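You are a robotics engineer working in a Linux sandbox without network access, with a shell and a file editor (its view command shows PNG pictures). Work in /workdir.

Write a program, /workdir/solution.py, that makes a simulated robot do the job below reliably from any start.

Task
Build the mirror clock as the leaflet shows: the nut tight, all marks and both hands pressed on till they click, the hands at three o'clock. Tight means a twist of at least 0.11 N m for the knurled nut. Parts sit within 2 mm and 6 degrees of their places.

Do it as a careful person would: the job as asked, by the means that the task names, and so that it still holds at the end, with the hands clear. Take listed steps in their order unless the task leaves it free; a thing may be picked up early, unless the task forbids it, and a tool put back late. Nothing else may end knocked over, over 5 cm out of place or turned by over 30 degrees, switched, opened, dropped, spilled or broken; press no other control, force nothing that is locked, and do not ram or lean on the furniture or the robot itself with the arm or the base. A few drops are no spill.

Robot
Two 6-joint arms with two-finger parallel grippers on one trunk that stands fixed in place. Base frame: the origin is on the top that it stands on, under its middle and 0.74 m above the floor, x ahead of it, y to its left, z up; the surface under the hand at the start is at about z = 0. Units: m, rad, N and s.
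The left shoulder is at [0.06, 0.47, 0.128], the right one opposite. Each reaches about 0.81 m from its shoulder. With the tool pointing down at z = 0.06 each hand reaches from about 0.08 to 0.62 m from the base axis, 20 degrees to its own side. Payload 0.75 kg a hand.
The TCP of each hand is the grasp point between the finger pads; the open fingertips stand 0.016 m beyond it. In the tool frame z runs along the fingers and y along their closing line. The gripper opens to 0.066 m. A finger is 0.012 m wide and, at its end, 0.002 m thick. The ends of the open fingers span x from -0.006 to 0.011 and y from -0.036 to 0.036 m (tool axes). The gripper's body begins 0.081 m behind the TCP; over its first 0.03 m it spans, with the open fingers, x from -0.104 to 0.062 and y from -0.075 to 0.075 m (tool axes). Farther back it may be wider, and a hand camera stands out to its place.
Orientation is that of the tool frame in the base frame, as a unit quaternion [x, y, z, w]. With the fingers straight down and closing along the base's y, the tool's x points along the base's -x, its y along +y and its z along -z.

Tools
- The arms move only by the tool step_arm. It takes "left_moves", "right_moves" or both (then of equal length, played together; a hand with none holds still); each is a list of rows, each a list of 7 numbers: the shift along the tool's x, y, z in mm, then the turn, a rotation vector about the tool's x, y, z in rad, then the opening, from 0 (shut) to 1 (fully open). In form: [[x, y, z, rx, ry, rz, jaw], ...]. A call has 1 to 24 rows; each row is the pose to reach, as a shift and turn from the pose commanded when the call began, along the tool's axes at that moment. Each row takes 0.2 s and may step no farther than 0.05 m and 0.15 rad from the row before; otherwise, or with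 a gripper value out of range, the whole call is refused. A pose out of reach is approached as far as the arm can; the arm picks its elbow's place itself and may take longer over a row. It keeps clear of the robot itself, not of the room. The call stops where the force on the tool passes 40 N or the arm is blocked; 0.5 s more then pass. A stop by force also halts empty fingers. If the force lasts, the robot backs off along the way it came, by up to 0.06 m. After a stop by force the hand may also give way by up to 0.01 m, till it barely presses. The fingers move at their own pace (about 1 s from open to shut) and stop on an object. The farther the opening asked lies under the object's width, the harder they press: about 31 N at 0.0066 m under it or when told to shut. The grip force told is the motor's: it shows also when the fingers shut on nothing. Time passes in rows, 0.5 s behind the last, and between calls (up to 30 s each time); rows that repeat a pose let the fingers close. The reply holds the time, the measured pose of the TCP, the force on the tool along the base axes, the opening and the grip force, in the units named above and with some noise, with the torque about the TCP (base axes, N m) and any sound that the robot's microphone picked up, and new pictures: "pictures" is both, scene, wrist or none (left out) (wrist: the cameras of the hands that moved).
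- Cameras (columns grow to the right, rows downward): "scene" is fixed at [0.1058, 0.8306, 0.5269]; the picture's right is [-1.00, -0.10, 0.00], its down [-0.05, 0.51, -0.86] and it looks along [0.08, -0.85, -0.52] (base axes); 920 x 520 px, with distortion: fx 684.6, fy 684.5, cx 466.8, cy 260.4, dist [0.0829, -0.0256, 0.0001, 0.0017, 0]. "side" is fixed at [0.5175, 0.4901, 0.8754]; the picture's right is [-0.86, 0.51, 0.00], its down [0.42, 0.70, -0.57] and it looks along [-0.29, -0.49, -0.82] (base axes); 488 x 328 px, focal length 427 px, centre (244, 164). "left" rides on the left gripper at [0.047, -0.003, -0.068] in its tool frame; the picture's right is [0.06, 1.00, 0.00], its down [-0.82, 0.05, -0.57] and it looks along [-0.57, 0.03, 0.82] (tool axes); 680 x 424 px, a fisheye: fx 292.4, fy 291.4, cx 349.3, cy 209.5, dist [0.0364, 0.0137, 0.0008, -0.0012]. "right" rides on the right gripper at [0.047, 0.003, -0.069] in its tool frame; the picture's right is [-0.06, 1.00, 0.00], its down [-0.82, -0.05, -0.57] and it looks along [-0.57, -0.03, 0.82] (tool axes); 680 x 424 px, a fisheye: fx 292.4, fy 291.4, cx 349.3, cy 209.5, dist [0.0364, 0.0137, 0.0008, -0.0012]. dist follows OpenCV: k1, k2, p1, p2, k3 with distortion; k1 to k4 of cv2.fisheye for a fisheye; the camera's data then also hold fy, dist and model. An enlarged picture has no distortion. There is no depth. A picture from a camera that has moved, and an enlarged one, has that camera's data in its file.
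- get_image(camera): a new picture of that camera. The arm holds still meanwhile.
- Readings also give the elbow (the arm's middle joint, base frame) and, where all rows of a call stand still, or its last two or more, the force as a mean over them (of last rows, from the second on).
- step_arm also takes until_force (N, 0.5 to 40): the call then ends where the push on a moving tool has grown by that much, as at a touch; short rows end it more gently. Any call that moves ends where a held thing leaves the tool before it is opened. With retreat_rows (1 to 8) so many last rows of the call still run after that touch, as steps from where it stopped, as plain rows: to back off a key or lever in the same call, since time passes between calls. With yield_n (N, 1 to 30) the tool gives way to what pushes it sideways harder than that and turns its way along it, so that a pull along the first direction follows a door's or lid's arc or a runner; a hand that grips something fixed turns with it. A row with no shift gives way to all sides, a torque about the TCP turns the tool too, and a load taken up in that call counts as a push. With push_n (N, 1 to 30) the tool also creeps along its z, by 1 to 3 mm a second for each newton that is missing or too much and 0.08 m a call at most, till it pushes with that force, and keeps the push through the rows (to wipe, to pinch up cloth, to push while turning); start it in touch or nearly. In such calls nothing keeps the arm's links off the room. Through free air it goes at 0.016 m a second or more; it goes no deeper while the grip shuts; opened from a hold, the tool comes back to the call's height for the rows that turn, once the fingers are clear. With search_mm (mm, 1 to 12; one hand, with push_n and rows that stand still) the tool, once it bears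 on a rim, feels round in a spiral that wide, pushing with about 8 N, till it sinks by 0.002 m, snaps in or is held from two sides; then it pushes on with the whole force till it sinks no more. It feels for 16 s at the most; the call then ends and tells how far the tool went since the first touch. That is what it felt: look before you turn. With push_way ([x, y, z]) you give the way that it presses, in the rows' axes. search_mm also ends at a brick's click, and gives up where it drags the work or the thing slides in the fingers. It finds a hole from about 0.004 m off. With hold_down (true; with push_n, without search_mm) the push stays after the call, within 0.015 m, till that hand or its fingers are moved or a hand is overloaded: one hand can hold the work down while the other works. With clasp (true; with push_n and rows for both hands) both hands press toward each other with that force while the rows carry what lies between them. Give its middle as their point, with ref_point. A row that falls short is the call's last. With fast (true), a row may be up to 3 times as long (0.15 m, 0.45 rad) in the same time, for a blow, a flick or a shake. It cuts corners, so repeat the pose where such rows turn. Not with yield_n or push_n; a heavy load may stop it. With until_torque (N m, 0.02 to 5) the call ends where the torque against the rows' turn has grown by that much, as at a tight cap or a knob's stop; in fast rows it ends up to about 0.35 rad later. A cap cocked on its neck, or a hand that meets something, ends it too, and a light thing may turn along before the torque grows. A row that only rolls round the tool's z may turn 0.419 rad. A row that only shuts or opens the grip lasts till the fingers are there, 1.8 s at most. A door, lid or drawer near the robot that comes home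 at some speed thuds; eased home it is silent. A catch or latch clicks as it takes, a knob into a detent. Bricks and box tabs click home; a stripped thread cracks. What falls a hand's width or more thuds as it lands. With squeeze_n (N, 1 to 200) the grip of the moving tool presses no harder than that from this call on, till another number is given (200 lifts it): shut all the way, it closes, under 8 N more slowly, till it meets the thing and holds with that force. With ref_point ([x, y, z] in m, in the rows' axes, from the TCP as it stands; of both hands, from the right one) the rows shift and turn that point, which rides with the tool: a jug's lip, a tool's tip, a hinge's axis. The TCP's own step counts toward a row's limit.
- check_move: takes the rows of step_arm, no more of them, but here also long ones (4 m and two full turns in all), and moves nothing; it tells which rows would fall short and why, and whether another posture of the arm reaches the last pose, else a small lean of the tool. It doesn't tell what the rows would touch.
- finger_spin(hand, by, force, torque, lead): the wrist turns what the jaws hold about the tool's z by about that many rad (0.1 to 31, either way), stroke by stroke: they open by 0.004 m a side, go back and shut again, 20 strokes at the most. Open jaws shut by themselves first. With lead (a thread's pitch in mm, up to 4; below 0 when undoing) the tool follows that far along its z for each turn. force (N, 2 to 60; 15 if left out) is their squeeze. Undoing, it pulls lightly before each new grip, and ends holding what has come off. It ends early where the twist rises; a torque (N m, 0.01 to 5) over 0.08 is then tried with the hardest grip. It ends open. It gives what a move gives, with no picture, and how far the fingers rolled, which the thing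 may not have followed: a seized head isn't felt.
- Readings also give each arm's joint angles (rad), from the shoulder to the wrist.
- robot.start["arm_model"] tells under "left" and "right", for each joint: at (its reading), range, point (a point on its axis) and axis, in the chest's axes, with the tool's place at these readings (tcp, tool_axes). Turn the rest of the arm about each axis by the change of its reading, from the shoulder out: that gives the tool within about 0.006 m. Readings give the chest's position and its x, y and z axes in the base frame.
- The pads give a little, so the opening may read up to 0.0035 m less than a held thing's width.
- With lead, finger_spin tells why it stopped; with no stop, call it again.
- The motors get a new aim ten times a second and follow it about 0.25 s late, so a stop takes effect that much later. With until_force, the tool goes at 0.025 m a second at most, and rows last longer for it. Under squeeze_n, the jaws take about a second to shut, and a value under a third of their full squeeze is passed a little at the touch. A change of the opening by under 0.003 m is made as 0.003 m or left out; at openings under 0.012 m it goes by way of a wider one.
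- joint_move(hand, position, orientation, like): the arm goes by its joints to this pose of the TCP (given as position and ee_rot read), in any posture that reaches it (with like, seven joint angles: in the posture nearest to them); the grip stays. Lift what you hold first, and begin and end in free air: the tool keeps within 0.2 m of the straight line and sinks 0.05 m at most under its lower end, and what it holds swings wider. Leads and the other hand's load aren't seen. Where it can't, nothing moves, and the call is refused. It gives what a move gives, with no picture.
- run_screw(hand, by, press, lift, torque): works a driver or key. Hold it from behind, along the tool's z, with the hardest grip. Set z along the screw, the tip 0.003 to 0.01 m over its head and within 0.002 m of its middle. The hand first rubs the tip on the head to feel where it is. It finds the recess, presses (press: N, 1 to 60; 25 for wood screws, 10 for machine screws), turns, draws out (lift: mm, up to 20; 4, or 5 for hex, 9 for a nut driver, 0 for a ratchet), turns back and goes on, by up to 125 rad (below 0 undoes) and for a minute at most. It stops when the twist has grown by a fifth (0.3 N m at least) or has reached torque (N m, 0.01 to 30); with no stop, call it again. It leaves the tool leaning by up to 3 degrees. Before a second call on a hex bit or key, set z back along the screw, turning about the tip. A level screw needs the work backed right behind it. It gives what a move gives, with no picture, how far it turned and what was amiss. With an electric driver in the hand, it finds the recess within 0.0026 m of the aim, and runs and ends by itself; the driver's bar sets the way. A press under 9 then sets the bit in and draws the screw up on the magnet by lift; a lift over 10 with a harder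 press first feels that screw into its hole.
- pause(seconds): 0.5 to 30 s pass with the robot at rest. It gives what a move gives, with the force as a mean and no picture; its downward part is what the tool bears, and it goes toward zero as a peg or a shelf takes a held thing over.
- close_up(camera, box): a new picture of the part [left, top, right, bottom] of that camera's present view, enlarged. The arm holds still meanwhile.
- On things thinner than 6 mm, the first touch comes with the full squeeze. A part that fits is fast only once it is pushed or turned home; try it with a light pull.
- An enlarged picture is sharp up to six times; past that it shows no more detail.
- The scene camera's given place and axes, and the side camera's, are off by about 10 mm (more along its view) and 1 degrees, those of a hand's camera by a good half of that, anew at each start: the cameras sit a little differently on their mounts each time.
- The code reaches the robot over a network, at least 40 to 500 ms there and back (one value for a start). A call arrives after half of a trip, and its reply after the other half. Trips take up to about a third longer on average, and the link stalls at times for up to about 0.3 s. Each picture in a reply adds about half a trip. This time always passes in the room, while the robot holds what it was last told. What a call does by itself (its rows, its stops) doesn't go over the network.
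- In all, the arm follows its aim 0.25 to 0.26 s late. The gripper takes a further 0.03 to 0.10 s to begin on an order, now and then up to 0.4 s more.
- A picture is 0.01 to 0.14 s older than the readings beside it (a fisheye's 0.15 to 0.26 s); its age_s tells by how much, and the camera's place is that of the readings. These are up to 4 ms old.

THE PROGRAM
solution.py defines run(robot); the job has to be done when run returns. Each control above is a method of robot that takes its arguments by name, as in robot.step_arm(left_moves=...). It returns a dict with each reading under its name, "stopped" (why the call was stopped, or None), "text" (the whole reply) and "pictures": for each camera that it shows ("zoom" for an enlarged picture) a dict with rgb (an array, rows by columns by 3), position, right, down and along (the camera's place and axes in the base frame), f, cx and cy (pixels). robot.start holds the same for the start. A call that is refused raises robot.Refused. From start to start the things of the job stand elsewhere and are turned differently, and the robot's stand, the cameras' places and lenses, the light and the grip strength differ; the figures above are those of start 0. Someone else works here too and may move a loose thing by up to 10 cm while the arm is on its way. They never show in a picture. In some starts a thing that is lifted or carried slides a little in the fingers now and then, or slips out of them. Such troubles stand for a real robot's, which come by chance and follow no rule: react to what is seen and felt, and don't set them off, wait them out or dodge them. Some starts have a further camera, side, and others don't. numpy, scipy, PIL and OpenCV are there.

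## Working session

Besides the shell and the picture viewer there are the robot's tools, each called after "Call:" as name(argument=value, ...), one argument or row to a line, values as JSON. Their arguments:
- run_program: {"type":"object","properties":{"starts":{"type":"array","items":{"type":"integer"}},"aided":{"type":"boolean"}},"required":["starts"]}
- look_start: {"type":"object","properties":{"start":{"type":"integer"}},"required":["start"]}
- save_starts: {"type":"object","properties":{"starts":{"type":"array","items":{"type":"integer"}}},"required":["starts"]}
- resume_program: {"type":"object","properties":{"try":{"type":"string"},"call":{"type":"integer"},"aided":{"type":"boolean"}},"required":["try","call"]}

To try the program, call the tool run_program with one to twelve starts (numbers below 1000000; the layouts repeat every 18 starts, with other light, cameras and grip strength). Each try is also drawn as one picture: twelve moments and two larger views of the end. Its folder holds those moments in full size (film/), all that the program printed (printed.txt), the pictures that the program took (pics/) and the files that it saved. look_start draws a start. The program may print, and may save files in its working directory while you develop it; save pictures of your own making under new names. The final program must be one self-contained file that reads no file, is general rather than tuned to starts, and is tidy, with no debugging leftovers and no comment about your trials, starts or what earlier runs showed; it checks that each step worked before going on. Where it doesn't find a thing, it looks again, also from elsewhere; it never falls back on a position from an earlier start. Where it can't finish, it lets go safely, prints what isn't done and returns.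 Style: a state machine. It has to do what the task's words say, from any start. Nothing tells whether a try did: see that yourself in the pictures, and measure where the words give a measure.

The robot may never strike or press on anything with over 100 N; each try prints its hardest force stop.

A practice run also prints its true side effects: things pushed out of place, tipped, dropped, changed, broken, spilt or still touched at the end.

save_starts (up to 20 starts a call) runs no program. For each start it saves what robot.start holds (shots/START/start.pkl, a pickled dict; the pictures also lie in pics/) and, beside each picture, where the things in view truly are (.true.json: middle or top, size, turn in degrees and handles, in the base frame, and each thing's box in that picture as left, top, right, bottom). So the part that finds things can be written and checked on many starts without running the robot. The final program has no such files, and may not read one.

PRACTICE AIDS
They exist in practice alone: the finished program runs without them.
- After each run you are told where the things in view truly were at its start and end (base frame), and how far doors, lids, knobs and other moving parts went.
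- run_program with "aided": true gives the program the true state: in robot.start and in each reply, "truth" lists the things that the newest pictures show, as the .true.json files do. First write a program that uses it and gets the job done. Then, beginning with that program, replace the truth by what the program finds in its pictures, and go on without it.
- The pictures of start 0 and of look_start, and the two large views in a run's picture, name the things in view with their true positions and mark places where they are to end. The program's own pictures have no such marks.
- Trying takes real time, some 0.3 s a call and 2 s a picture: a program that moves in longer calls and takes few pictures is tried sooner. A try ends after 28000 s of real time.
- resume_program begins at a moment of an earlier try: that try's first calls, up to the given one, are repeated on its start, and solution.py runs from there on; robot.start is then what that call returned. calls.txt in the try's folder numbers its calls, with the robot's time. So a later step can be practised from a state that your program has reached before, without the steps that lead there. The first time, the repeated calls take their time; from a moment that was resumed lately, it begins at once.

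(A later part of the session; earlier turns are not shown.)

```bash
cd /workdir && wc -l src/*.py && cat src/h_job.py
```

```text
   207 src/a_geometry.py
   182 src/b_dial.py
    91 src/c_chain.py
   101 src/d_calibration.py
   244 src/e_arm.py
   344 src/f_parts.py
   208 src/g_plan.py
   719 src/h_job.py
  2096 total


# ---------------------------------------------------------------- the job

SPINDLE_TOP = 0.038
FORCES = (4, 9, 14, 18, 22, 25, 28)  # N, the steps in which a part is pressed home
SNUG, TIGHT = 0.07, 0.16  # N m; the latter has a margin over the 0.11 asked
NEAR_SEAT = 0.0016  # from this height on, the nut may meet its seat in a stroke
WOUND_BACK = 2.6  # rad, the hand's heading where a stroke on the nut begins
ASKEW, ALLOWED = np.radians([2.5, 6])  # how far off a part may point before it is pressed home, and after
SURVEYS = (((-1.3, 0.38, -0.5), (-1.0, 0.3, 0), (-0.75, 0.22, 0.5), (-0.5, 0.22, -0.5)),  # bearing, span, heading of the left hand
           ((-1.0, 0.3, -0.5), (-1.0, 0.22, -0.5), (-1.0, 0.22, 0.5), (-0.75, 0.3, 0)),
           ((-1.3, 0.22, -0.5), (-1.0, 0.22, 0), (-0.75, 0.3, 0.5), (-0.75, 0.3, -0.5)))
PATIENCE = {'choose': 60, 'look': 40, 'survey': 5, 'screw': 8}  # tries of a state for one part; 12 for the others


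class Seat:
    """Where a part belongs, in the dial frame. It comes free `entry` above that, and is let go within `engaged` of it."""

    def __init__(self, kind, place, entry, engaged, hour=None):
        self.kind, self.place, self.entry, self.engaged = kind, place, entry, engaged
        self.name = kind.name + (f' at {hour}' if hour else '')
        self.clicks = kind.is_mark or kind.is_hand

    def skew(self, part):
        """By how much a part, with this pose relative to the seat, points the wrong way."""
        return min(abs(wrap(yaw_of(part @ turn))) for turn in self.kind.turns)


def leaflet():
    """The seats in the leaflet's order."""
    seats = [Seat(kind, socket_pose(hour) @ pose(rot_z(np.pi / 4), -0.005 * UP), 0.005, 0.0025, hour)
             for kind, hours in ((RED, (12, 3, 6, 9)), (YELLOW, (1, 5, 7, 11)), (GREEN, (2, 4, 8, 10))) for hour in hours]
    return seats + [Seat(kind, pose(rot_z(yaw), z * UP), SPINDLE_TOP - z, engaged) for kind, yaw, z, engaged in (
        (ROSETTE, 0, 0, 0.002), (NUT, 0, 0.010, 0.006), (HOUR_HAND, -np.pi / 2, 0.021, 0.003), (MINUTE_HAND, 0, 0.0315, 0.003))]


def solids(kind, T):
    return [(points, points[:, 2].max()) for points in (apply(T, solid) for solid in kind.solids)]


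class Thing:
    """A loose part: at first only a blob that may be of several kinds, and with a pose once it is recognised."""

    def __init__(self, blob):
        self.colour, self.shunned, self.doubts, self.sightings = blob.colour, [], 0, 1
        self.glimpse(blob)

    def glimpse(self, blob):
        self.kinds, self.place, self.outline, self.distance = blob.kinds, blob.place, blob.outline, blob.distance
        self.pose = None

    def know(self, kind, T):
        self.kinds, self.place, self.outline, self.pose = [kind], apply(T, kind.centre), apply(T, kind.corners), T

    def shapes(self):
        return [(self.outline, self.place[2] + 0.01)] if self.pose is None else solids(self.kinds[0], self.pose)


class Job:
    """The state machine. Each state is a method that does one step and returns the next state."""

    def __init__(self, robot):
        self.robot = robot
        self.arms = [Arm(robot, side) for side in ('left', 'right')]
        self.todo, self.done, self.things, self.faults = leaflet(), [], [], []
        self.dial = self.leaflet_at = None
        self.seat = self.thing = self.held = self.grip_width = self.goal = None
        self.calibrated = self.dial_seen = self.delivered = self.tightened = False
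        self.tries = Counter()  # of each state, since the last part was seated

    def run(self):
        state = self.calibrate
        while state:
            self.tries[state.__name__] += 1
            try:
                state = state()
            except Exception as trouble:
                print(f'{self.seat.name if self.seat else "start"}, {state.__name__}: {trouble}')
                state = None if state == self.give_up else self.recover
            if state not in (None, self.give_up) and self.tries[state.__name__] >= PATIENCE.get(state.__name__, 12):
                state = self.give_up
        left = [seat.name for seat in self.todo] + self.faults
        print('Not done: ' + ', '.join(left) if left else 'The clock is built.')

    # ------------------------------------------------------------ getting about

    def relief(self, without=None):
        shapes = [(ring(0.055, 0, 16), 0.09), (np.r_[ring(0.025, 0, 12), ring(0.025, 0, 12) - [0.1, 0, 0]], TALL)]
        for arm in self.arms:
            shapes += [(ring(radius, 0, 24) + arm.chain.shoulder, top) for radius, top in ((0.1, 0.01), (0.072, 0.07), (0.055, TALL))]
        if self.dial is not None:
            shapes += [(lattice([0.2 + 0.44 * z, 0.5], [-0.23, 0.23], [0]) + self.leaflet_at, z + 0.04) for z in np.arange(0, 0.3, 0.04)]
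            shapes += [(ring(radius, 0, 48) + self.dial[:3, 3], self.dial[2, 3] + top)
                       for radius, top in ((DIAL_RADIUS, 0), (0.004, SPINDLE_TOP))]
        for seat in self.done:
            shapes += solids(seat.kind, self.dial @ seat.place)
        for thing in self.things:
            shapes += thing.shapes() if thing is not without else []
        return Relief(shapes)

    def points(self, opening):
        """Points on the gripper and on what it holds, in the hand frame."""
        if self.held is None:
            return hand_points(max(opening, self.arm.width))
        return np.r_[hand_points(self.arm.width), apply(self.held, self.seat.kind.cloud)]

    def travel(self, goal, opening=None):
        arm = self.arm
        arm.sync()
        arm.go(goal, opening, via=plan_path(arm, self.relief(), goal, self.points(opening or 0)))
        if not near(arm.hand, goal, 0.015, 0.12):
            arm.command, arm.synced = arm.read, False
            raise Trouble(f'the {arm.side} arm did not get there')

    def post(self, bearing, span, z, heading=0.0, lean=0.0):
        """A hand pose given from the working arm's shoulder."""
        turn = pose(rot_z(bearing), self.arm.chain.shoulder * [1, 1, 0])
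        return turn @ pose(rot_z(heading) @ rot_y(lean), [span, 0, z])

    def over_dial(self, back, aside, z, heading=0.0, lean=0.0):
        """A hand pose given from the dial's middle, as seen from the working arm's shoulder."""
        chain, middle = self.arm.chain, self.dial[:3, 3]
        span = min(chain.span(middle) - back, 0.51)
        return self.post(chain.bearing(middle) + aside / span, span, z, heading, lean)

    def on_dial(self, place):
        return norm((place - self.dial[:3, 3])[:2]) < DIAL_RADIUS and place[2] > 0.025

    def park(self):
        place = self.post(0.0, 0.25, 0.17)
        if not near(self.arm.hand, place, 0.03, 0.3):
            self.travel(place)

    def use(self, arm):
        if arm is not self.arm:
            self.park()
            self.arm = arm

    def nearest_arm(self, point):
        return min(self.arms, key=lambda arm: arm.chain.span(point))

    def lift_clear(self):
        """Lifts the hand straight up till it, and what it holds, is clear of all below."""
        arm = self.arm
        rise = self.relief().rise(apply(arm.hand, self.points(0)), Relief.TIGHT)[0]
        arm.rise(float(np.clip(rise + 0.012, 0.02, 0.07)), 0.012)

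    def holding(self):
        return self.held is not None and abs(self.arm.width - self.grip_width + 0.0012) < 0.003

    def let_go(self):
        arm = self.arm
        if arm.synced or self.holding():
            with suppress(Trouble):
                arm.bear(arm.hand, 0)
        self.held = None
        arm.grip(arm.width + SPARE)

    # ------------------------------------------------------------ seeing

    def dial_in(self, picture):
        """The dial's pose in the camera's frame and its covariance, or None."""
        to_camera = inv(self.arm.camera(picture))
        seen = None if self.dial is None else fit_dial(picture, to_camera @ self.dial)
        if seen is None:
            rough = spot_dial(picture, inv(to_camera))
            seen = None if rough is None else fit_dial(picture, to_camera @ rough)
        return seen

    def see_dial(self):
        picture = self.arm.photo()
        seen = self.dial_in(picture)
        self.dial_seen = seen is not None
        if not self.dial_seen:
            raise Trouble('the dial is not in sight')
        self.dial = self.arm.camera(picture) @ seen[0]

    def blobs(self, picture):
        """The blobs in a picture that may be loose parts."""
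        camera = self.arm.camera(picture)
        taken = [(seat.kind.colour, apply(self.dial @ seat.place, seat.kind.centre)) for seat in self.done]
        taken += [('yellow', apply(self.dial, z * UP)) for z in (0.01, 0.025)]

        def loose(blob):
            ray = unit(blob.place - camera[:3, 3])
            off_trunk = norm(blob.place[:2]) > (0.12 if blob.colour == 'white' else 0.055)
            ahead, aside, _ = blob.place - self.leaflet_at
            off_leaflet = ahead < (0.205 if abs(aside) < 0.23 else 0.25)
            return (blob.uncut and blob.distance < 0.48 and off_trunk and off_leaflet and blob.place[0] > -0.1
                    and all(colour != blob.colour or norm(np.cross(point - blob.place, ray)) > 0.014 for colour, point in taken))
        return [blob for blob in find_blobs(picture, camera, self.dial) if loose(blob)]

    def glance(self):
        """Takes a picture and notes the parts in it."""
        blobs = self.blobs(self.arm.photo())
        for blob in blobs:
            known = [thing for thing in self.things if thing.colour == blob.colour and norm(thing.place - blob.place) < 0.022]
            if not known:
                self.things.append(Thing(blob))
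                continue
            thing = min(known, key=lambda thing: norm(thing.place - blob.place))
            thing.sightings += 1
            if thing.pose is None and thing.kinds and blob.distance < thing.distance:
                thing.glimpse(blob)
        return blobs

    def measure(self, kind, guesses, leash):
        """The part's pose near one of the guesses, from an enlarged picture, and how well the picture bears it out."""
        arm = self.arm
        middle, half = (kind.middle + [0.012, 0, 0], 0.032) if kind.is_hand else (kind.middle, kind.radius + 0.011)
        picture = arm.zoom(apply(guesses[0], middle), half)
        camera, fitter = arm.camera(picture), Fitter(picture, arm.mount, arm.width)
        best = guesses[0], 0.0
        for guess in guesses:
            def held_by(T):
                T = camera @ T
                return leash(apply(T, kind.middle) - apply(guess, kind.middle), rotvec(T[:3, :3] @ guess[:3, :3].T))
            T, score = fitter.refine(kind, inv(camera) @ guess, held_by, (0.004, 0.002, 0.0012, 0.0007, 0.0004))
            if score > best[1]:
                best = camera @ T, score
            if score > 0.75:
                break
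        return best

    def inspect(self):
        """Measures where the dial is and how the part sits in the fingers."""
        arm, kind = self.arm, self.seat.kind
        if not self.holding():
            raise Trouble('the part is no longer in the hand')
        self.see_dial()
        hand = arm.camera(arm.picture) @ inv(arm.mount)
        give = np.array([0.01, 0.0005, 0.003, 0.02, 0.05, 0.3 if kind.is_hand else 0.05])
        slips = [pose(rot_y(turn), [aside, 0, -drop]) for aside, drop, turn in (
            (0, 0, 0), (0, 0.004, 0), (0, 0, 0.3), (0, 0, -0.3), (0.004, 0, 0), (-0.004, 0, 0))]
        guesses = [hand @ slip @ self.held @ turn for turn in kind.skews for slip in slips]
        part, score = self.measure(kind, guesses, lambda shift, turn: np.r_[shift @ hand[:3, :3], turn @ hand[:3, :3]] / give)
        if score < 0.45:
            raise Trouble('the part is not seen well in the hand')
        self.held = inv(hand) @ part

    def measure_seated(self, seat, heights):
        """A part's pose relative to its seat, where it sits about one of these heights above that; or None."""
        self.see_dial()
        place = self.dial @ seat.place
        give = np.array([0.0001, 0.0001, 0.01, 0.01, 0.01, 1])
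        guesses = [lifted(place, height) @ turn for turn in seat.kind.skews for height in heights]
        part, score = self.measure(seat.kind, guesses, lambda shift, turn: np.r_[shift, turn] / give)
        return inv(place) @ part if score > 0.5 else None

    def look_at_seat(self, seat, heights):
        """The same, from as many sides as it takes."""
        seen = (self.measure_seated(seat, heights) for _ in self.views(apply(self.dial @ seat.place, 0.008 * UP)))
        return next((part for part in seen if part is not None), None)

    def views(self, point, wish=lambda rays: 0):
        """Takes the hand to one view of the point after another, and yields the direction toward the camera in each."""
        arm, used = self.arm, []
        for _ in range(4):
            self.travel(plan_view(arm, self.relief(), point,
                                  lambda rays: wish(rays) + sum(12 * np.exp((rays @ ray - 1) / 0.08) for ray in used)), FULL_OPENING)
            used.append(unit((arm.hand @ arm.mount)[:3, 3] - point))
            yield used[-1]

    # ------------------------------------------------------------ states: finding things

    def calibrate(self):
        """Finds the dial, and from several views of it the true shape of each arm."""
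        calibration = Calibration(self.arms)

        def take_in(picture):
            seen = self.dial_in(picture)
            if seen is not None:
                if calibration.dial is None:
                    rough = self.arm.camera(picture) @ seen[0]
                    calibration.begin(pose(rot_z(yaw_of(rough)), [*rough[:2, 3], DIAL_Z]))
                calibration.add(self.arm, picture, *seen)
                self.dial = calibration.dial
                self.leaflet_at = self.dial[:3, 3] * [1, 1, 0]
        for self.arm in self.arms:
            self.arm.find_mount()
            take_in(self.arm.picture)
        for arm in self.arms[::-1]:
            self.use(arm)
            for bearing in (-1.1, -0.8, -1.4):
                if self.dial is None:
                    self.travel(self.post(bearing * arm.sign, 0.42, 0.22, lean=0.2))
                    take_in(arm.photo())
            if self.dial is None:
                continue
            for view in ((0.06, 0, 0.14), (0.05, 0.04, 0.12, -1.1), (0.14, 0, 0.12, 0, -0.35), (0.05, -0.04, 0.12, 1.1)):
                self.travel(self.over_dial(*view))
                take_in(arm.photo())
        if min(len(views) for views in calibration.views.values()) < 3 or not calibration.agrees():
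            raise Trouble('the views of the dial are too few or do not agree')
        self.calibrated = self.dial_seen = True
< truncated lines 309-395 >
...ief(thing), kind, thing.pose, self.dial @ self.seat.place,
                                                   thing.shunned)
            if grasp is None:
                raise Trouble('the part is out of reach')
            if not again or near(arm.hand, grasp @ VIEW, 0.02, 0.35):
                break
            self.travel(grasp @ VIEW, FULL_OPENING)
            part, score = self.measure(kind, [thing.pose], lambda shift, turn: np.r_[shift / 0.003, turn / [0.01, 0.01, 0.05]])
            if score < 0.5:
                return False
            thing.know(kind, part)
        thing.shunned.append(grasp)
        held = inv(grasp) @ thing.pose
        above = grasp @ pose(p=[0, 0, 0.016])
        arm.go(above, self.grip_width + SPARE, via=[grasp @ pose(p=[0, 0, 0.035])], shift=0.015)
        arm.settle(grasp @ pose(p=[0, 0, 0.011]), 0.0015, 0.002)
        arm.correct(arm.miss(grasp), True)
        if arm.miss(grasp)[2] < -0.0055:
            raise Trouble('the fingers do not get down round the part')
        arm.settle(grasp, 0.002, 0.0012, 2)
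        if arm.miss(grasp)[2] < -0.002:
            arm.bear(arm.hand, 0)
        arm.grip(0)
        held[[0, 2], 3] += (apply(inv(arm.hand), apply(thing.pose, kind.middle)) - apply(held, kind.middle))[[0, 2]]
        self.held = held
        if not self.holding():
            raise Trouble('the fingers did not close on the part')
        return True

    def pick(self):
        if not self.take():
            return self.look
        self.things = [other for other in self.things if norm(other.place - self.thing.place) > 0.012]
        self.lift_clear()
        return self.carry

    def carry(self):
        """Brings the part over its seat and measures both there, till the plan no longer changes."""
        arm = self.arm
        for rounds in range(4):
            self.goal = plan_seating(arm, self.relief(), self.seat.kind, self.dial @ self.seat.place, self.held, 6 if rounds else 0.1)
            if self.goal is None or self.held[2, 2] < 0.9:
                return self.set_down
            hover = lifted(self.goal, self.seat.entry + 0.011 * (1 + self.tries['find_dial'] % 3))
            if rounds and near(arm.hand, hover, 0.007, 0.1):
                return self.insert
            self.travel(hover)
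            self.inspect()
        raise Trouble('the part does not come to rest over its seat')

    def set_down(self):
        """Sets the part on the dial's face, to take it anew in a better way or with the other arm."""
        arm, kind = self.arm, self.seat.kind
        next_arm = self.nearest_arm((self.dial @ self.seat.place)[:3, 3])
        for rounds in range(2):
            spot = plan_spot(arm, self.relief(), kind, self.held, self.dial, next_arm)
            if rounds == 0 or not near(arm.hand, lifted(spot, 0.012), 0.007, 0.1):
                self.travel(lifted(spot, 0.012))
            if rounds == 0:
                with suppress(Trouble):
                    self.inspect()
            if not self.holding():
                raise Trouble('the part is no longer in the hand')
        arm.settle(lifted(spot, 0.004), 0.003, 0.0015, 2)
        for _ in range(5):
            height = arm.hand[2, 3]
            arm.bear(spot, 2.5)
            if arm.hand[2, 3] > height - 0.0005 and arm.miss(spot)[2] > -0.002:
                break
        self.thing.know(kind, arm.hand @ self.held)
        self.thing.shunned, self.thing.doubts = [], -1
        self.let_go()
        arm.go(arm.hand @ pose(p=[0, 0, 0.03]), shift=0.012)
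        self.things.append(self.thing)
        return self.choose

    def height(self):
        return self.arm.hand[2, 3] - self.goal[2, 3]

    def work_down(self):
        """Lowers the held part to where it is engaged, and wiggles it where it catches. Tells whether it got there."""
        arm, catches, caught = self.arm, 0, False
        while self.height() > self.seat.engaged and not arm.clicked:
            before = self.height()
            if caught or before < self.seat.engaged + 0.005 or before > self.seat.entry - 0.001:
                arm.bear(self.goal, 3)
            else:
                arm.correct(arm.miss(lifted(self.goal, before - 0.005)), True)
            caught = self.height() > max(before - 0.0008, self.seat.engaged) and not arm.clicked
            if caught:
                catches += 1
                if catches > 5:
                    return False
                arm.bear(self.goal, 1)
                if not arm.clicked:
                    arm.wiggle(0.0009 * catches ** 0.75)
        return True

    def push(self, forces):
        """Bears down harder and harder till it clicks, or till the part slides in the fingers."""
        for force in forces:
            if not self.arm.clicked and (self.held is None or self.height() > -0.0015):
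                self.arm.bear(self.goal, force)

    def true_up(self):
        """Tells whether the held part is seen to be on the spindle; if so, turns it to the way that it should point."""
        self.inspect()
        place = self.dial @ self.seat.place
        self.goal, off = place @ inv(self.held), apply(inv(place) @ self.arm.hand, self.held[:3, 3])
        if off[2] + 2 * norm(off[:2]) > self.seat.entry:
            return False
        self.arm.bear(self.goal, 2, rows=5)
        return True

    def leave(self):
        """Leaves the held part on its seat."""
        self.let_go()
        self.delivered = True
        self.arm.go(lifted(self.goal, self.height() + self.seat.kind.height + 0.002), shift=0.008)

    def insert(self):
        """Puts the held part into its socket or onto the spindle, and pushes it home as far as the grip allows."""
        arm, seat = self.arm, self.seat
        arm.clicked = False
        arm.settle(lifted(self.goal, seat.entry + 0.004), 0.001, 0.0015)
        arm.correct(arm.miss(lifted(self.goal, seat.entry - 0.001)), False)
        engaged = self.work_down()
        if seat.kind.is_hand and not arm.clicked:
            with suppress(Trouble):
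                engaged = self.true_up()
        if not engaged and (seat.kind.is_hand or self.tries['insert'] % 3):  # other parts may yet drop in when let go
            raise Trouble('the part does not go in')
        self.push((6, 9, 12, 15, 18, 21) if seat.kind.is_hand else (6, 9, 12) if seat.clicks else (3,))
        if not self.holding():
            raise Trouble('the part is no longer in the hand')
        self.leave()
        return self.screw if seat.kind is NUT else self.press if seat.kind.is_mark and not arm.clicked else self.check

    def press(self):
        """Presses on the part's top with the fingertips."""
        arm, kind = self.arm, self.seat.kind
        turn = self.goal[:3, :3]
        corner = turn @ [-0.005 * np.clip(turn[2, 0] / 0.05, -1, 1), 0, 0]
        top = apply(self.dial @ self.seat.place, kind.height * UP)
        self.goal = pose(turn, top - corner)
        self.travel(lifted(self.goal, 0.012))
        arm.grip(0.011 if kind.is_mark else 0.008 if kind is HOUR_HAND else 0.001)
        arm.settle(lifted(self.goal, 0.006), 0.0012, 0.002)
        arm.correct(arm.miss(lifted(self.goal, 0.001)), False)
        self.push(FORCES)
        arm.bear(self.goal, 0)
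        arm.go(lifted(self.goal, 0.012), shift=0.008)
        return self.check

    def nut_grasp(self, heading, offset):
        """The hand pose that takes the seated nut that far from the fingers' middle, toward the axis that they roll about."""
        place = apply(self.dial @ self.seat.place, (NUT.tips + 0.0005) * UP)
        return pose(rot_z(self.arm.chain.bearing(place) + heading), place) @ pose(p=[-offset, 0, 0])

    def wind_back(self, heading, height):
        """Takes the hand over the nut, which is about that high above its seat. Gives the height as seen."""
        arm, hover = self.arm, lifted(self.nut_grasp(heading, 0.001), height + 0.013)
        if norm(arm.miss(hover)[:3]) < 0.015:
            arm.roll(heading - arm.chain.heading(arm.hand), 0.4)
        self.travel(hover, NUT.width + SPARE)
        nut = self.measure_seated(self.seat, [height, 0.009, 0.001])
        if nut is None:
            raise Trouble('the nut is not seen on the spindle')
        return nut[2, 3]

    def take_nut(self, heading, height):
        """Closes the fingers on the nut. Near its seat it has to sit in their middle, or it rolls out as it gets tight."""
        arm = self.arm
        for _ in range(4):
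            self.goal = self.nut_grasp(heading, 0.002 if height > NEAR_SEAT else 0.0005)
            arm.settle(lifted(self.goal, height + 0.005), 0.0015, 0.002)
            arm.settle(lifted(self.goal, height), 0.0012, 0.0013, 3)
            arm.grip(0)
            self.held, self.grip_width = inv(self.goal) @ self.dial @ self.seat.place, NUT.width
            if height > NEAR_SEAT:
                return
            self.inspect()
            if abs(self.held[0, 3]) < 0.002 and self.held[2, 3] > -0.0065:
                return
            self.let_go()
        raise Trouble('the nut does not sit well between the fingers')

    @contextmanager
    def nut_in_hand(self, heading, height):
        """Takes the nut and bears on it; afterwards lets it go whatever happens."""
        try:
            self.take_nut(heading, height)
            self.work_down()
            self.arm.bear(self.goal, 4)
            yield
        finally:
            self.let_go()
        self.arm.rise(0.012, 0.008)
        self.arm.sync()

    def stroke(self, height, angle):
        """Turns the nut by that much in one call. Tells whether it was found snug on the way."""
        with self.nut_in_hand(-np.sign(angle) * WOUND_BACK, height):
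            self.arm.roll(angle, abs(angle) / 23.5, until_torque=SNUG)
            return 'torque' in str(self.arm.stopped)

    def tighten(self, height):
        """Turns the snug nut on in small steps. Gives the greatest torque that it took."""
        friction, torques = np.mean([self.arm.torque_after(-0.05) for _ in range(2)]), [0]
        with self.nut_in_hand(WOUND_BACK, height):
            while len(torques) < 8 and max(torques) < TIGHT + 0.03:
                torques.append(self.arm.torque_after(-0.05) - friction)
        return max(torques)

    def screw(self):
        """Runs the nut down stroke by stroke, slowly near its seat, and tightens it."""
        self.use(self.nearest_arm(self.dial[:3, 3]))
        height, snug = self.seat.engaged, False
        for _ in range(24):
            height = self.wind_back(WOUND_BACK, height)
            if snug and height < 0.0012:
                torque = self.tighten(height)
                snug, self.tightened = torque > SNUG, torque > TIGHT
                if self.tightened:
                    return self.straighten
            else:
                snug = self.stroke(height, -2 * WOUND_BACK if height > NEAR_SEAT else -2.4)
        raise Trouble('the nut does not get tight')

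    def straighten(self):
        """Makes sure that the rosette has not turned with the nut; else undoes the nut a little and turns the rosette back."""
        nut, rosette = self.seat, self.done[-1]
        part = self.look_at_seat(rosette, [0])
        if part is None or rosette.skew(part) < 0.8 * ALLOWED or self.tries['straighten'] > 3:
            self.note_skew(rosette, part)
            return self.tick_off
        self.tightened = False
        for _ in range(6):
            if not self.stroke(self.wind_back(-WOUND_BACK, 0), 2):
                break
        self.thing.know(ROSETTE, self.dial @ rosette.place @ part)
        self.thing.shunned, self.seat = [], self.done.pop()
        try:
            if self.take():
                self.true_up()
        finally:
            self.done.append(rosette)
            self.seat = nut
            self.let_go()
        self.lift_clear()
        return self.screw

    def note_skew(self, seat, part):
        if part is not None and seat.skew(part) > ALLOWED:
            self.faults.append(f'the {seat.name} is fixed {np.degrees(seat.skew(part)):.0f} degrees off')

    def check(self):
        """Makes sure that the part is seated: by its click or its tightness, and by sight where that is not enough."""
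        arm, seat, kind = self.arm, self.seat, self.seat.kind
        if kind.is_mark and arm.clicked:
            return self.tick_off
        if kind is NUT and self.tightened:
            return self.straighten
        part = self.look_at_seat(seat, np.linspace(0, seat.entry, 4))
        if seat.clicks and arm.clicked:
            self.note_skew(seat, part)
            return self.tick_off
        if part is None:
            self.delivered = False
            raise Trouble('the part is not seen on its seat')
        if kind is NUT:
            return self.screw
        straight = kind.is_mark or seat.skew(part) < (ASKEW if kind.is_hand else 0.7 * ALLOWED)
        if straight and part[2, 3] < seat.engaged + 0.001:
            if not seat.clicks:
                return self.tick_off
            if self.tries['press'] < 2 * self.tries['insert']:
                return self.press
        self.thing.know(kind, self.dial @ seat.place @ part)
        self.thing.shunned = []
        self.things.append(self.thing)
        self.delivered = False
        return self.pick

    def tick_off(self):
        self.todo.remove(self.seat)
        self.done.append(self.seat)
        self.goal, self.delivered, self.arm.clicked = None, False, False
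        self.tries.clear()
        return self.choose

    # ------------------------------------------------------------ states: trouble and the end

    def recover(self):
        """Gets the hand clear, and finds out how things stand."""
        arm = self.arm
        if not self.holding():
            if self.held is not None and self.goal is not None and near(arm.hand, self.goal, 0.06, 0.3):
                self.delivered = True
            self.held = None
            arm.grip(arm.width + SPARE)
        place = arm.hand[:3, 3].copy()
        self.lift_clear()
        arm.sync()
        if not self.calibrated:
            return self.calibrate
        if not self.dial_seen:
            return self.find_dial
        if self.holding():
            return self.set_down if self.tries['carry'] % 3 == 0 else self.carry
        if self.delivered:
            return self.check
        place[2] = 0.014
        self.look_round(place)
        return self.choose

    def find_dial(self):
        """Looks for the dial from higher up, each time from another side."""
        back, aside = ((0.05, 0), (0.05, 0.09), (0.05, -0.09), (0.14, 0))[(self.tries['find_dial'] - 1) % 4]
        self.travel(self.over_dial(back, aside, 0.19))
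        self.see_dial()
        return self.recover

    def give_up(self):
        if self.holding():
            self.set_down()
        self.lift_clear()
        self.finish()

    def finish(self):
        self.park()


def run(robot):
    Job(robot).run()
```

```bash
cd /workdir && cat src/f_parts.py
```

```text
# ---------------------------------------------------------------- the parts and how they look
# Part frame: origin in the middle of the underside (of a hand's hub), z up, x along a hand's blade or to a lobe.

MAT_Z = 0.008
ROUND = np.pi / 18  # the step in which round parts are turned


def turned(*levels, count=32, phase=0.0):
    """The corners of a solid of revolution, given as (radius, height) levels."""
    return np.concatenate([ring(radius, z, count, phase) for radius, z in levels])


def blade(half_outline):
    return np.array([(x, side * y, z) for x, y in half_outline for side in (-1, 1) for z in (0.8, 2.8)])


def postures(tilts, ways, turns):
    """Orientations to try: each tilt toward each of several ways, with each turn about the part's own axis."""
    return np.array([rot_z(way) @ rot_y(np.radians(tilt)) @ rot_z(turn - way)
                     for tilt in tilts
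                     for way in (np.arange(ways) * 2 * np.pi / ways if tilt % 180 else [0])
                     for turn in (np.add(turns, way) if tilt == 90 else turns)])


class Kind:
    """A kind of part, sizes in millimetres: convex solids, inlays of another colour on top, and rims seen on top."""

    def __init__(self, name, colour, solids, inlays, rims, symmetry, orientations, width, tips):
        self.name, self.colour, self.orientations = name, colour, orientations
        self.solids, self.inlays, self.rims = ([0.001 * np.asarray(x) for x in group] for group in (solids, inlays, rims))
        self.corners = np.concatenate(self.solids)
        self.height = self.corners[:, 2].max()
        self.middle = np.array([0, 0, self.height / 2])
        self.centre = (self.corners.min(0) + self.corners.max(0)) / 2
        self.radius = np.linalg.norm(self.corners - self.centre, axis=1).max()
        self.turns = np.array([pose(rot_z(a)) for a in np.arange(0, 6.28, symmetry)])  # those that leave it the same
        self.is_mark, self.is_hand = name.endswith('mark'), name.endswith('hand')
        skews = (0.15, 0.3, 0.45) if self.is_hand else (0.2,) if symmetry > ROUND else ()
        self.skews = [pose(rot_z(a)) for a in (0, *np.outer(skews, [1, -1]).ravel())]  # those by which it may be off
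        self.width = 0.001 * width  # between the fingers
        self.tips = 0.001 * tips  # how high above its underside the fingertips take it
        self.cloud = np.r_[self.corners[::3], np.linspace(self.middle, self.corners[self.corners[:, 0].argmax()], 12)]


def round_mark(colour):
    return Kind(colour + ' mark', colour, [turned((10.4, 0), (11, 0.6), (11, 15.1), (10.1, 16))], [ring(4.6, 16, 32)], [],
                ROUND, postures((0, 20, 40, 90, 180), 18, [0]), 22, 8)


def clock_hand(name, colour, hub, stem, leaf, rims):
    return Kind(name, colour, [turned((7, 0), (8, 1), *hub), blade(stem), blade(leaf)], [], rims,
                2 * np.pi, None, 16.5, 3.5)


YELLOW, GREEN = round_mark('yellow'), round_mark('green')
RED = Kind('red mark', 'red', [turned((13.3, 0), (14.15, 0.6), (14.15, 15.4), (13.3, 16), count=4, phase=np.pi / 4)],
           [ring(5.65, 16, 4, np.pi / 4)], [], np.pi / 2,
           postures((0, 20, 40, 90, 180), 18, np.radians(np.arange(0, 90, 10))), 20, 8)
ROSETTE = Kind('rosette', 'orange', [turned((22.3, 0), (23, 0.7), (23, 9.2))]
               + [turned((5.9, 0), (6.63, 0.7), (6.63, 9.3), (6, 10), count=16) + lobe for lobe in ring(21.1, 0, 10)],
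               [ring(2.6, 10, 12) + dot for dot in ring(22.15, 0, 10)], [], np.pi / 5,
               postures((0, 15), 12, np.radians(np.arange(0, 36, 4))), 52.3, 3.5)
NUT = Kind('nut', 'yellow', [turned((12.2, 0), (12.8, 0.7), (12.8, 8.4), (12.05, 9.2))], [],
           [ring(5.27, 9.2, 32), ring(12.05, 9.2, 32)], ROUND, postures((0, 20, 40, 90), 12, [0]), 25, 3.5)
HOUR_HAND = clock_hand('hour hand', 'white', [(8, 9.7), (7.7, 10)], [(6, 3), (32.7, 1.93)],
                       [(31.7, 1.93), (37, 4.4), (42.9, 6.5), (48.7, 5.75), (56, 0.5)], [ring(2.55, 10, 24)])
MINUTE_HAND = clock_hand('minute hand', 'yellow', [(8.05, 10), (7.5, 10.5), (5, 12), (1.5, 13)], [(6, 3.1), (57.8, 1.87)],
                         [(56.8, 1.87), (61.9, 3.33), (67.5, 4.62), (73, 3.9), (80, 0.5)], [])
KINDS = [RED, YELLOW, GREEN, ROSETTE, NUT, HOUR_HAND, MINUTE_HAND]


def tones(rgb, blur):
    """Per pixel: red over green, green over blue and brightness, as logarithms."""
    c = np.log(cv2.GaussianBlur(rgb.astype(np.float32), (0, 0), blur) + 8)
    return np.dstack([c[..., 0] - c[..., 1], c[..., 1] - c[..., 2], c[..., 1]])


def table_tones(picture):
    red, yellow, light = np.moveaxis(tones(picture.rgb, 0.6), -1, 0)
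    wood = (red > -0.05) & (red < 0.42) & (yellow > 0.08) & (yellow < 0.62) & (light > 4)
    return [np.median(x[wood]) for x in (red, yellow, light)] if wood.mean() > 0.05 else (0.2, 0.3, 4.9)


def colour_masks(picture):
    """For each colour of part, the pixels that have it."""
    red, yellow, light = np.moveaxis(tones(picture.rgb, 0.6 if picture.fisheye else 1.5), -1, 0)
    red_0, yellow_0, light_0 = table_tones(picture.whole)
    warm, pale = red - red_0 - 0.55 * (yellow - yellow_0), red_0 + yellow_0 - red - yellow
    return {'red': (warm > 0.17) & (yellow > -0.1) & (yellow < 0.12 + 0.3 * red) & (light > 2.7),
            'orange': (warm > 0.08) & (yellow > 0.2 + 0.3 * red) & (red > red_0 + 0.18) & (light > 3.3),
            'green': (warm < -0.25) & (red < red_0 - 0.2) & (yellow > 0.02) & (light > 3.2),
            'yellow': (warm < -0.06) & (yellow > yellow_0 + 0.24) & (red > -0.12) & (light > 3.3),
            'white': (pale > 0.1) & (pale < 0.5) & (red > red_0 - 0.25) & (light > light_0 - (0.3 if picture.fisheye else 0.55))}


class Blob:
    """A patch of one colour, measured as if it lay on the table, or on the dial where it is seen against that."""

    def __init__(self, colour, contour, picture, camera, dial):
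        self.colour, self.contour = colour, contour
        off_axis = norm(picture.on_plane(camera, contour, dial[2, 3] + 0.006).mean(0)[:2] - dial[:2, 3])
        radii = np.linalg.norm(picture.on_plane(camera, contour, dial[2, 3]) - dial[:3, 3], axis=1)
        self.on_rim = np.mean(np.abs(radii - DIAL_RADIUS) < 0.012) > 0.65
        z = dial[2, 3] + 0.006 if off_axis < DIAL_RADIUS else MAT_Z + 0.006
        self.outline = picture.on_plane(camera, contour, z)
        flat = self.outline[:, :2].astype(np.float32)
        (x, y), sides, _ = cv2.minAreaRect(flat)
        self.place = np.array([x, y, z])
        self.distance = norm(self.place - camera[:3, 3])
        self.area, self.length, self.width = cv2.contourArea(flat), max(sides), min(sides)
        self.uncut = bool(picture.inside(contour, 3).all())
        self.kinds = [kind for kind in KINDS if kind.colour == colour and self.may_be(kind)]

    def may_be(self, kind):
        if kind.is_hand:
            return 0.7 < self.length / np.ptp(kind.corners[:, 0]) < 1.4 and self.width < 0.034 and self.area > 150e-6
        if kind is ROSETTE:
            return 0.04 < self.length < 0.085 and self.area > 500e-6
        return 0.017 < self.length < 0.05 and self.width > 0.011 and self.area > 150e-6


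def stands_out(blob, picture, mask):
    """Whether a blob is filled with its colour, and is no mere shine on the table or a piece of the dial's white rim."""
    x, y, width, height = cv2.boundingRect(blob.contour.astype(np.int32))
    gap = 1.5 if picture.fisheye else 5
    window = np.s_[max(y - 15, 0):y + height + 15, max(x - 15, 0):x + width + 15]
    inside = cv2.fillPoly(np.zeros_like(mask), [blob.contour.astype(np.int32)], 1)[window]
    if mask[window][inside > 0].mean() < 0.55:
        return False
    if blob.colour != 'white':
        return True
    tone, outside = tones(picture.rgb[window], 0.6), cv2.distanceTransform(1 - inside, cv2.DIST_L2, 3)
    steps = tone[(outside > gap) & (outside < 2.7 * gap)] - np.median(tone[inside > 0], 0)
    return np.percentile(np.linalg.norm(steps, axis=1), 25) > 0.12 and not blob.on_rim


def find_blobs(picture, camera, dial):
    """The patches that may be parts."""
    blobs = []
    size = 3 if picture.fisheye else 9
    for colour, mask in colour_masks(picture).items():
        mask = mask.astype(np.uint8)
        if colour == 'white' and not picture.fisheye:  # without the dots and lines on the dial
            line = 1 + 2 * int(0.0013 * picture.f[0] / norm(picture.on_plane(camera, picture.c, dial[2, 3]) - camera[:3, 3]))
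            mask = cv2.morphologyEx(mask, cv2.MORPH_OPEN, cv2.getStructuringElement(cv2.MORPH_ELLIPSE, (line, line)))
        mask = cv2.morphologyEx(mask, cv2.MORPH_CLOSE, np.ones((size, size), np.uint8))
        if not picture.fisheye:
            mask = cv2.morphologyEx(mask, cv2.MORPH_OPEN, np.ones((5, 5), np.uint8))
        found = [Blob(colour, contour[:, 0].astype(float), picture, camera, dial)
                 for contour in cv2.findContours(mask, cv2.RETR_EXTERNAL, cv2.CHAIN_APPROX_NONE)[0]
                 if cv2.contourArea(contour) > 4 * size * size]
        blobs += [blob for blob in found if blob.kinds and stands_out(blob, picture, mask)]
    return blobs


def guess_poses(kind, blob, camera):
    """Poses in the camera's frame, no two alike, whose outline best matches a blob's; with each, whether it stands level."""
    rays = unit(apply(inv(camera), blob.outline))
    aim = turn_between(UP, rays.mean(0))
    rays = rays @ aim
    ways = ring(1, 0, 36)[:, :2]
    seen = (rays[:, :2] / rays[:, 2:] @ ways.T).max(0)
    distance = norm(blob.place - camera[:3, 3])
    orientations = camera[:3, :3].T @ kind.orientations
    corners = (kind.corners - kind.centre) @ np.swapaxes(aim.T @ orientations, 1, 2)
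    reach = (corners[..., :2] / (distance + corners[..., 2:]) @ ways.T).max(1)
    basis = np.concatenate([reach[..., None], np.broadcast_to(ways, (len(reach), 36, 2))], -1)
    solution = np.linalg.pinv(basis) @ seen
    miss = distance * np.std(np.einsum('kij,kj->ki', basis, solution) - seen, axis=1)
    places = np.c_[solution[:, 1:], np.ones(len(miss))] @ aim.T * (distance / solution[:, :1]) - orientations @ kind.centre
    poses = []
    order = np.argsort(miss + 0.001 * np.abs(solution[:, 0] - 1))
    for k in [order[kind.orientations[order, 2, 2] > 0.99][0], *order]:
        if all(T[:3, 2] @ orientations[k, :, 2] < (0.985 if kind is ROSETTE else 0.88) for T in poses):
            poses.append(pose(orientations[k], places[k]))
            if len(poses) == 6:
                break
    return [(T, k == 0) for k, T in enumerate(poses)]


def guess_hand(kind, blob, camera, levels):
    """Likewise for a hand, of which the blob may be only a piece: its point or its hub is at one end of that."""
    rays = blob.outline - camera[:3, 3]
    poses = []
    for level in levels:
        for end in ([kind.corners[:, 0].max(), 0, 0.002], [kind.corners[:, 0].min(), 0, 0.005]):
            flat = camera[:3, 3] + rays * ((level + end[2] - camera[2, 3]) / rays[:, 2:])
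            axis = np.linalg.svd(flat - flat.mean(0), full_matrices=False)[2][0]
            for along in (flat @ axis, -flat @ axis):
                point = flat[along > along.max() - 0.001].mean(0)
                way = (point - flat.mean(0)) * end[0]
                poses.append(inv(camera) @ pose(rot_z(np.arctan2(way[1], way[0])), point) @ inv(pose(p=end)))
    return [(T, True) for T in poses] + [(T, False) for T in poses[:4]]


def behind_fingers(points, eye, width):
    """Which points of the hand frame the fingers hide from the eye."""
    p = points[:, None] + np.linspace(0.01, 0.5, 50)[:, None] * (eye - points)[:, None]
    x, y, z = p[..., 0], np.abs(p[..., 1]) - width / 2, p[..., 2]
    return ((z > -0.001) & (y > 0.0012) & (y < 0.003 + 0.5 * z) & (x > -0.0066 - 0.3 * z) & (x < 0.0062 + 0.2 * z)).any(1)


class Fitter:
    """Fits parts to the edges of one close picture. Poses are in the camera's frame."""

    def __init__(self, picture, mount, width):
        self.picture, self.mount, self.width = picture, mount, width
        self.tones = tones(picture.rgb, 1.0)
        bins = np.clip((self.tones - [-1.6, -1.6, 2.0]) / [0.1, 0.1, 0.25], 0, [35, 43, 15]).astype(int)
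        self.bins = np.ravel_multi_index(np.moveaxis(bins, -1, 0), (36, 44, 16))

    def pixels(self, T, points):
        return self.picture.project(apply(T, points))

    def faces_camera(self, kind, T):
        return T[:3, 2] @ unit(apply(T, 2 * kind.middle)) < -0.25

    def scale(self, kind, T):
        """Pixels per metre at the part."""
        return self.picture.f[0] / apply(T, kind.middle)[2]

    def likeness(self, kind, T):
        """How much each pixel is coloured like the part rather than like what is round it, from 0 to 1."""
        body, inlay = np.zeros((2, *self.bins.shape), np.uint8)
        for solid in kind.solids:
            cv2.fillConvexPoly(body, cv2.convexHull(np.round(self.pixels(T, solid)).astype(np.int32)), 1)
        for curve in (kind.inlays if self.faces_camera(kind, T) else []):
            cv2.fillPoly(inlay, [np.round(self.pixels(T, curve)).astype(np.int32)], 1)
        body[inlay > 0] = 0
        gap = 0.0006 * self.scale(kind, T)
        inside = cv2.distanceTransform(body, cv2.DIST_L2, 3) > gap
        outside = cv2.distanceTransform(1 - body, cv2.DIST_L2, 3)
        shares = []
        for region in (inside, (outside > gap) & (outside < 10 * gap)):
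            counts = np.bincount(self.bins[region], minlength=36 * 44 * 16).reshape(36, 44, 16) / max(region.sum(), 1)
            shares.append(gaussian_filter(counts, (0.6, 0.6, 0.8)).ravel() + 1e-6)
        return (shares[0] / (shares[0] + shares[1])).astype(np.float32)[self.bins]

    def outline(self, kind, T):
        """Visible points of the part's edges, their normals away from its colour, and whether the colour changes there."""
        curves = []
        for solid in kind.solids:
            pixels = self.pixels(T, solid).astype(np.float32)
            order = cv2.convexHull(pixels, returnPoints=False)[:, 0]
            curves.append((solid[order], pixels[order], 1))
        hulls = [pixels for _, pixels, _ in curves]
        if self.faces_camera(kind, T):
            curves += [(curve, self.pixels(T, curve), -1) for curve in kind.inlays]
            curves += [(curve, self.pixels(T, curve), 0) for curve in kind.rims]
        spacing = 0.0009 * self.scale(kind, T)
        result = []
        for points, pixels, sense in curves:
            sides = np.roll(pixels, -1, 0) - pixels
            ends = np.r_[0, np.cumsum(np.linalg.norm(sides, axis=1))]
            along = np.interp(np.arange(spacing / 2, ends[-1], spacing), ends, np.arange(len(ends)))
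            k, share = along.astype(int) % len(points), along[:, None] % 1
            here = pixels[k] + share * sides[k]
            normals = unit(sides[k])[:, ::-1] * [1, -1]
            normals *= (sense or 1) * np.sign(((here - pixels.mean(0)) * normals).sum(1))[:, None]
            free = np.array([sense < 1 or all(hull is pixels or cv2.pointPolygonTest(hull, tuple(map(float, u)), True) < -2
                                              for hull in hulls) for u in here], bool)
            spots = points[k] + share * (np.roll(points, -1, 0) - points)[k]
            result.append(np.c_[spots, normals, np.full(len(k), abs(sense))][free])
        result = np.concatenate(result)
        shown = self.picture.inside(self.pixels(T, result[:, :3]), 4)
        shown &= ~behind_fingers(apply(self.mount @ T, result[:, :3]), self.mount[:3, 3], self.width)
        return result[shown, :3], result[shown, 3:5], result[shown, 5] > 0

    def edges(self, likeness, pixels, normals, coloured, reach):
        """For each point, how far along its normal the best edge lies, and how strong that edge is."""
        steps = np.arange(-int(reach) - 3, int(reach) + 4)
        line = pixels[:, None] + steps[:, None] * normals[:, None]

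        def change(values):
            return values[:, :-4] + values[:, 1:-3] - values[:, 3:-1] - values[:, 4:]
        contrast = np.linalg.norm(change(sample(self.tones, line)) * [1, 1, 0.7], axis=-1) / 2
        contrast = contrast / (contrast + 0.2)
        fall = change(sample(likeness, line)) / 2
        strength = np.where(coloured[:, None], contrast * np.clip(0.3 + fall, 0.05, 1), 0.7 * contrast)
        k = 1 + np.argmax((strength * np.exp(-0.4 * (steps[2:-2] / reach) ** 2))[:, 1:-1], 1)
        before, best, after = (strength[np.arange(len(k)), k + d] for d in (-1, 0, 1))
        return steps[2:-2][k] + np.clip(0.5 * (before - after) / np.minimum(before + after - 2 * best, -1e-6), -1, 1), best

    def refine(self, kind, T, leash, reaches=(0.002, 0.0012, 0.0007, 0.0004)):
        """The part's pose near T, and the share of its edges that the picture bears out."""
        for reach in reaches:
            points, normals, coloured = self.outline(kind, T)
            if len(points) < 20:
                return T, 0.0
            scale, pixels = self.scale(kind, T), self.pixels(T, points)
            shift, strength = self.edges(self.likeness(kind, T), pixels, normals, coloured, max(3.0, reach * scale))
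            seen, weight = pixels + shift[:, None] * normals, np.minimum(strength / 0.3, 1) / (0.25 * reach * scale)

            def moved(x):
                return T @ pose(p=kind.middle) @ twist(x * SMALL) @ pose(p=-kind.middle)
            x = fit(lambda x: ((self.pixels(moved(x), points) - seen) * normals).sum(1) * weight,
                    lambda x: np.r_[leash(moved(x)), x / 20], np.zeros(6), 2)[0]
            T = moved(x)
        miss = ((self.pixels(T, points) - seen) * normals).sum(1) / scale
        return T, float(np.mean(np.minimum(strength / 0.25, 1) * np.exp(-0.5 * (miss / (0.0004 if kind is NUT else 0.00022)) ** 2)))

    def shows_mirror(self, kind, T):
        """Whether the top of a mark at that pose has a patch in its middle that is not of the mark's colour."""
        def tint(radii):
            points = np.concatenate([ring(radius, kind.height, 16) for radius in radii])
            return sample(self.tones, self.pixels(T, points))[:, :2]
        body = np.median(tint((0.0082, 0.009)), 0)
        return np.percentile(np.linalg.norm(tint((0.001, 0.002, 0.003, 0.0036)) - body, axis=1), 70) > 0.3 * norm(body)


def flipped(kind, T):
    return T @ pose(p=kind.middle) @ pose(rot_x(np.pi)) @ pose(p=-kind.middle)


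def foot_of(kind, T):
    return float(apply(T, kind.corners)[:, 2].min())


def recognise(fitter, camera, blob, levels):
    """The kind and the pose in the base frame that explain a blob best, and how well; the part rests on one of the levels."""
    best = None, None, 0.0
    for kind in blob.kinds:
        def rests(T):
            return np.array([min(foot_of(kind, camera @ T) - levels, key=abs) / 0.001])

        def keeps(axis, give):
            return lambda T: np.r_[rests(T), np.cross(T[:3, 2], axis) / give]
        for guess, level in guess_hand(kind, blob, camera, levels) if kind.is_hand else guess_poses(kind, blob, camera):
            if kind.is_mark and guess[:3, 2] @ guess[:3, 3] > 0:
                guess = flipped(kind, guess)
            T, _ = fitter.refine(kind, guess, keeps(guess[:3, 2], 0.003 if level else 0.05), (0.0035, 0.002, 0.0012))
            if kind.is_mark and not fitter.shows_mirror(kind, T):
                T = flipped(kind, T)
            T, score = fitter.refine(kind, T, keeps(guess[:3, 2], 0.003 if level else 1), (0.001, 0.0007, 0.0004))
            score -= 0.08 * (not level) + 0.03 * max(abs(rests(T)[0]) - 2.5, 0)
            if kind is NUT and tilt_of(camera @ T) > np.pi / 2:
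                T = flipped(kind, T)
            if score > best[2]:
                best = kind, camera @ T, score
            if kind.is_hand and score > 0.8:
                break
    return best
```

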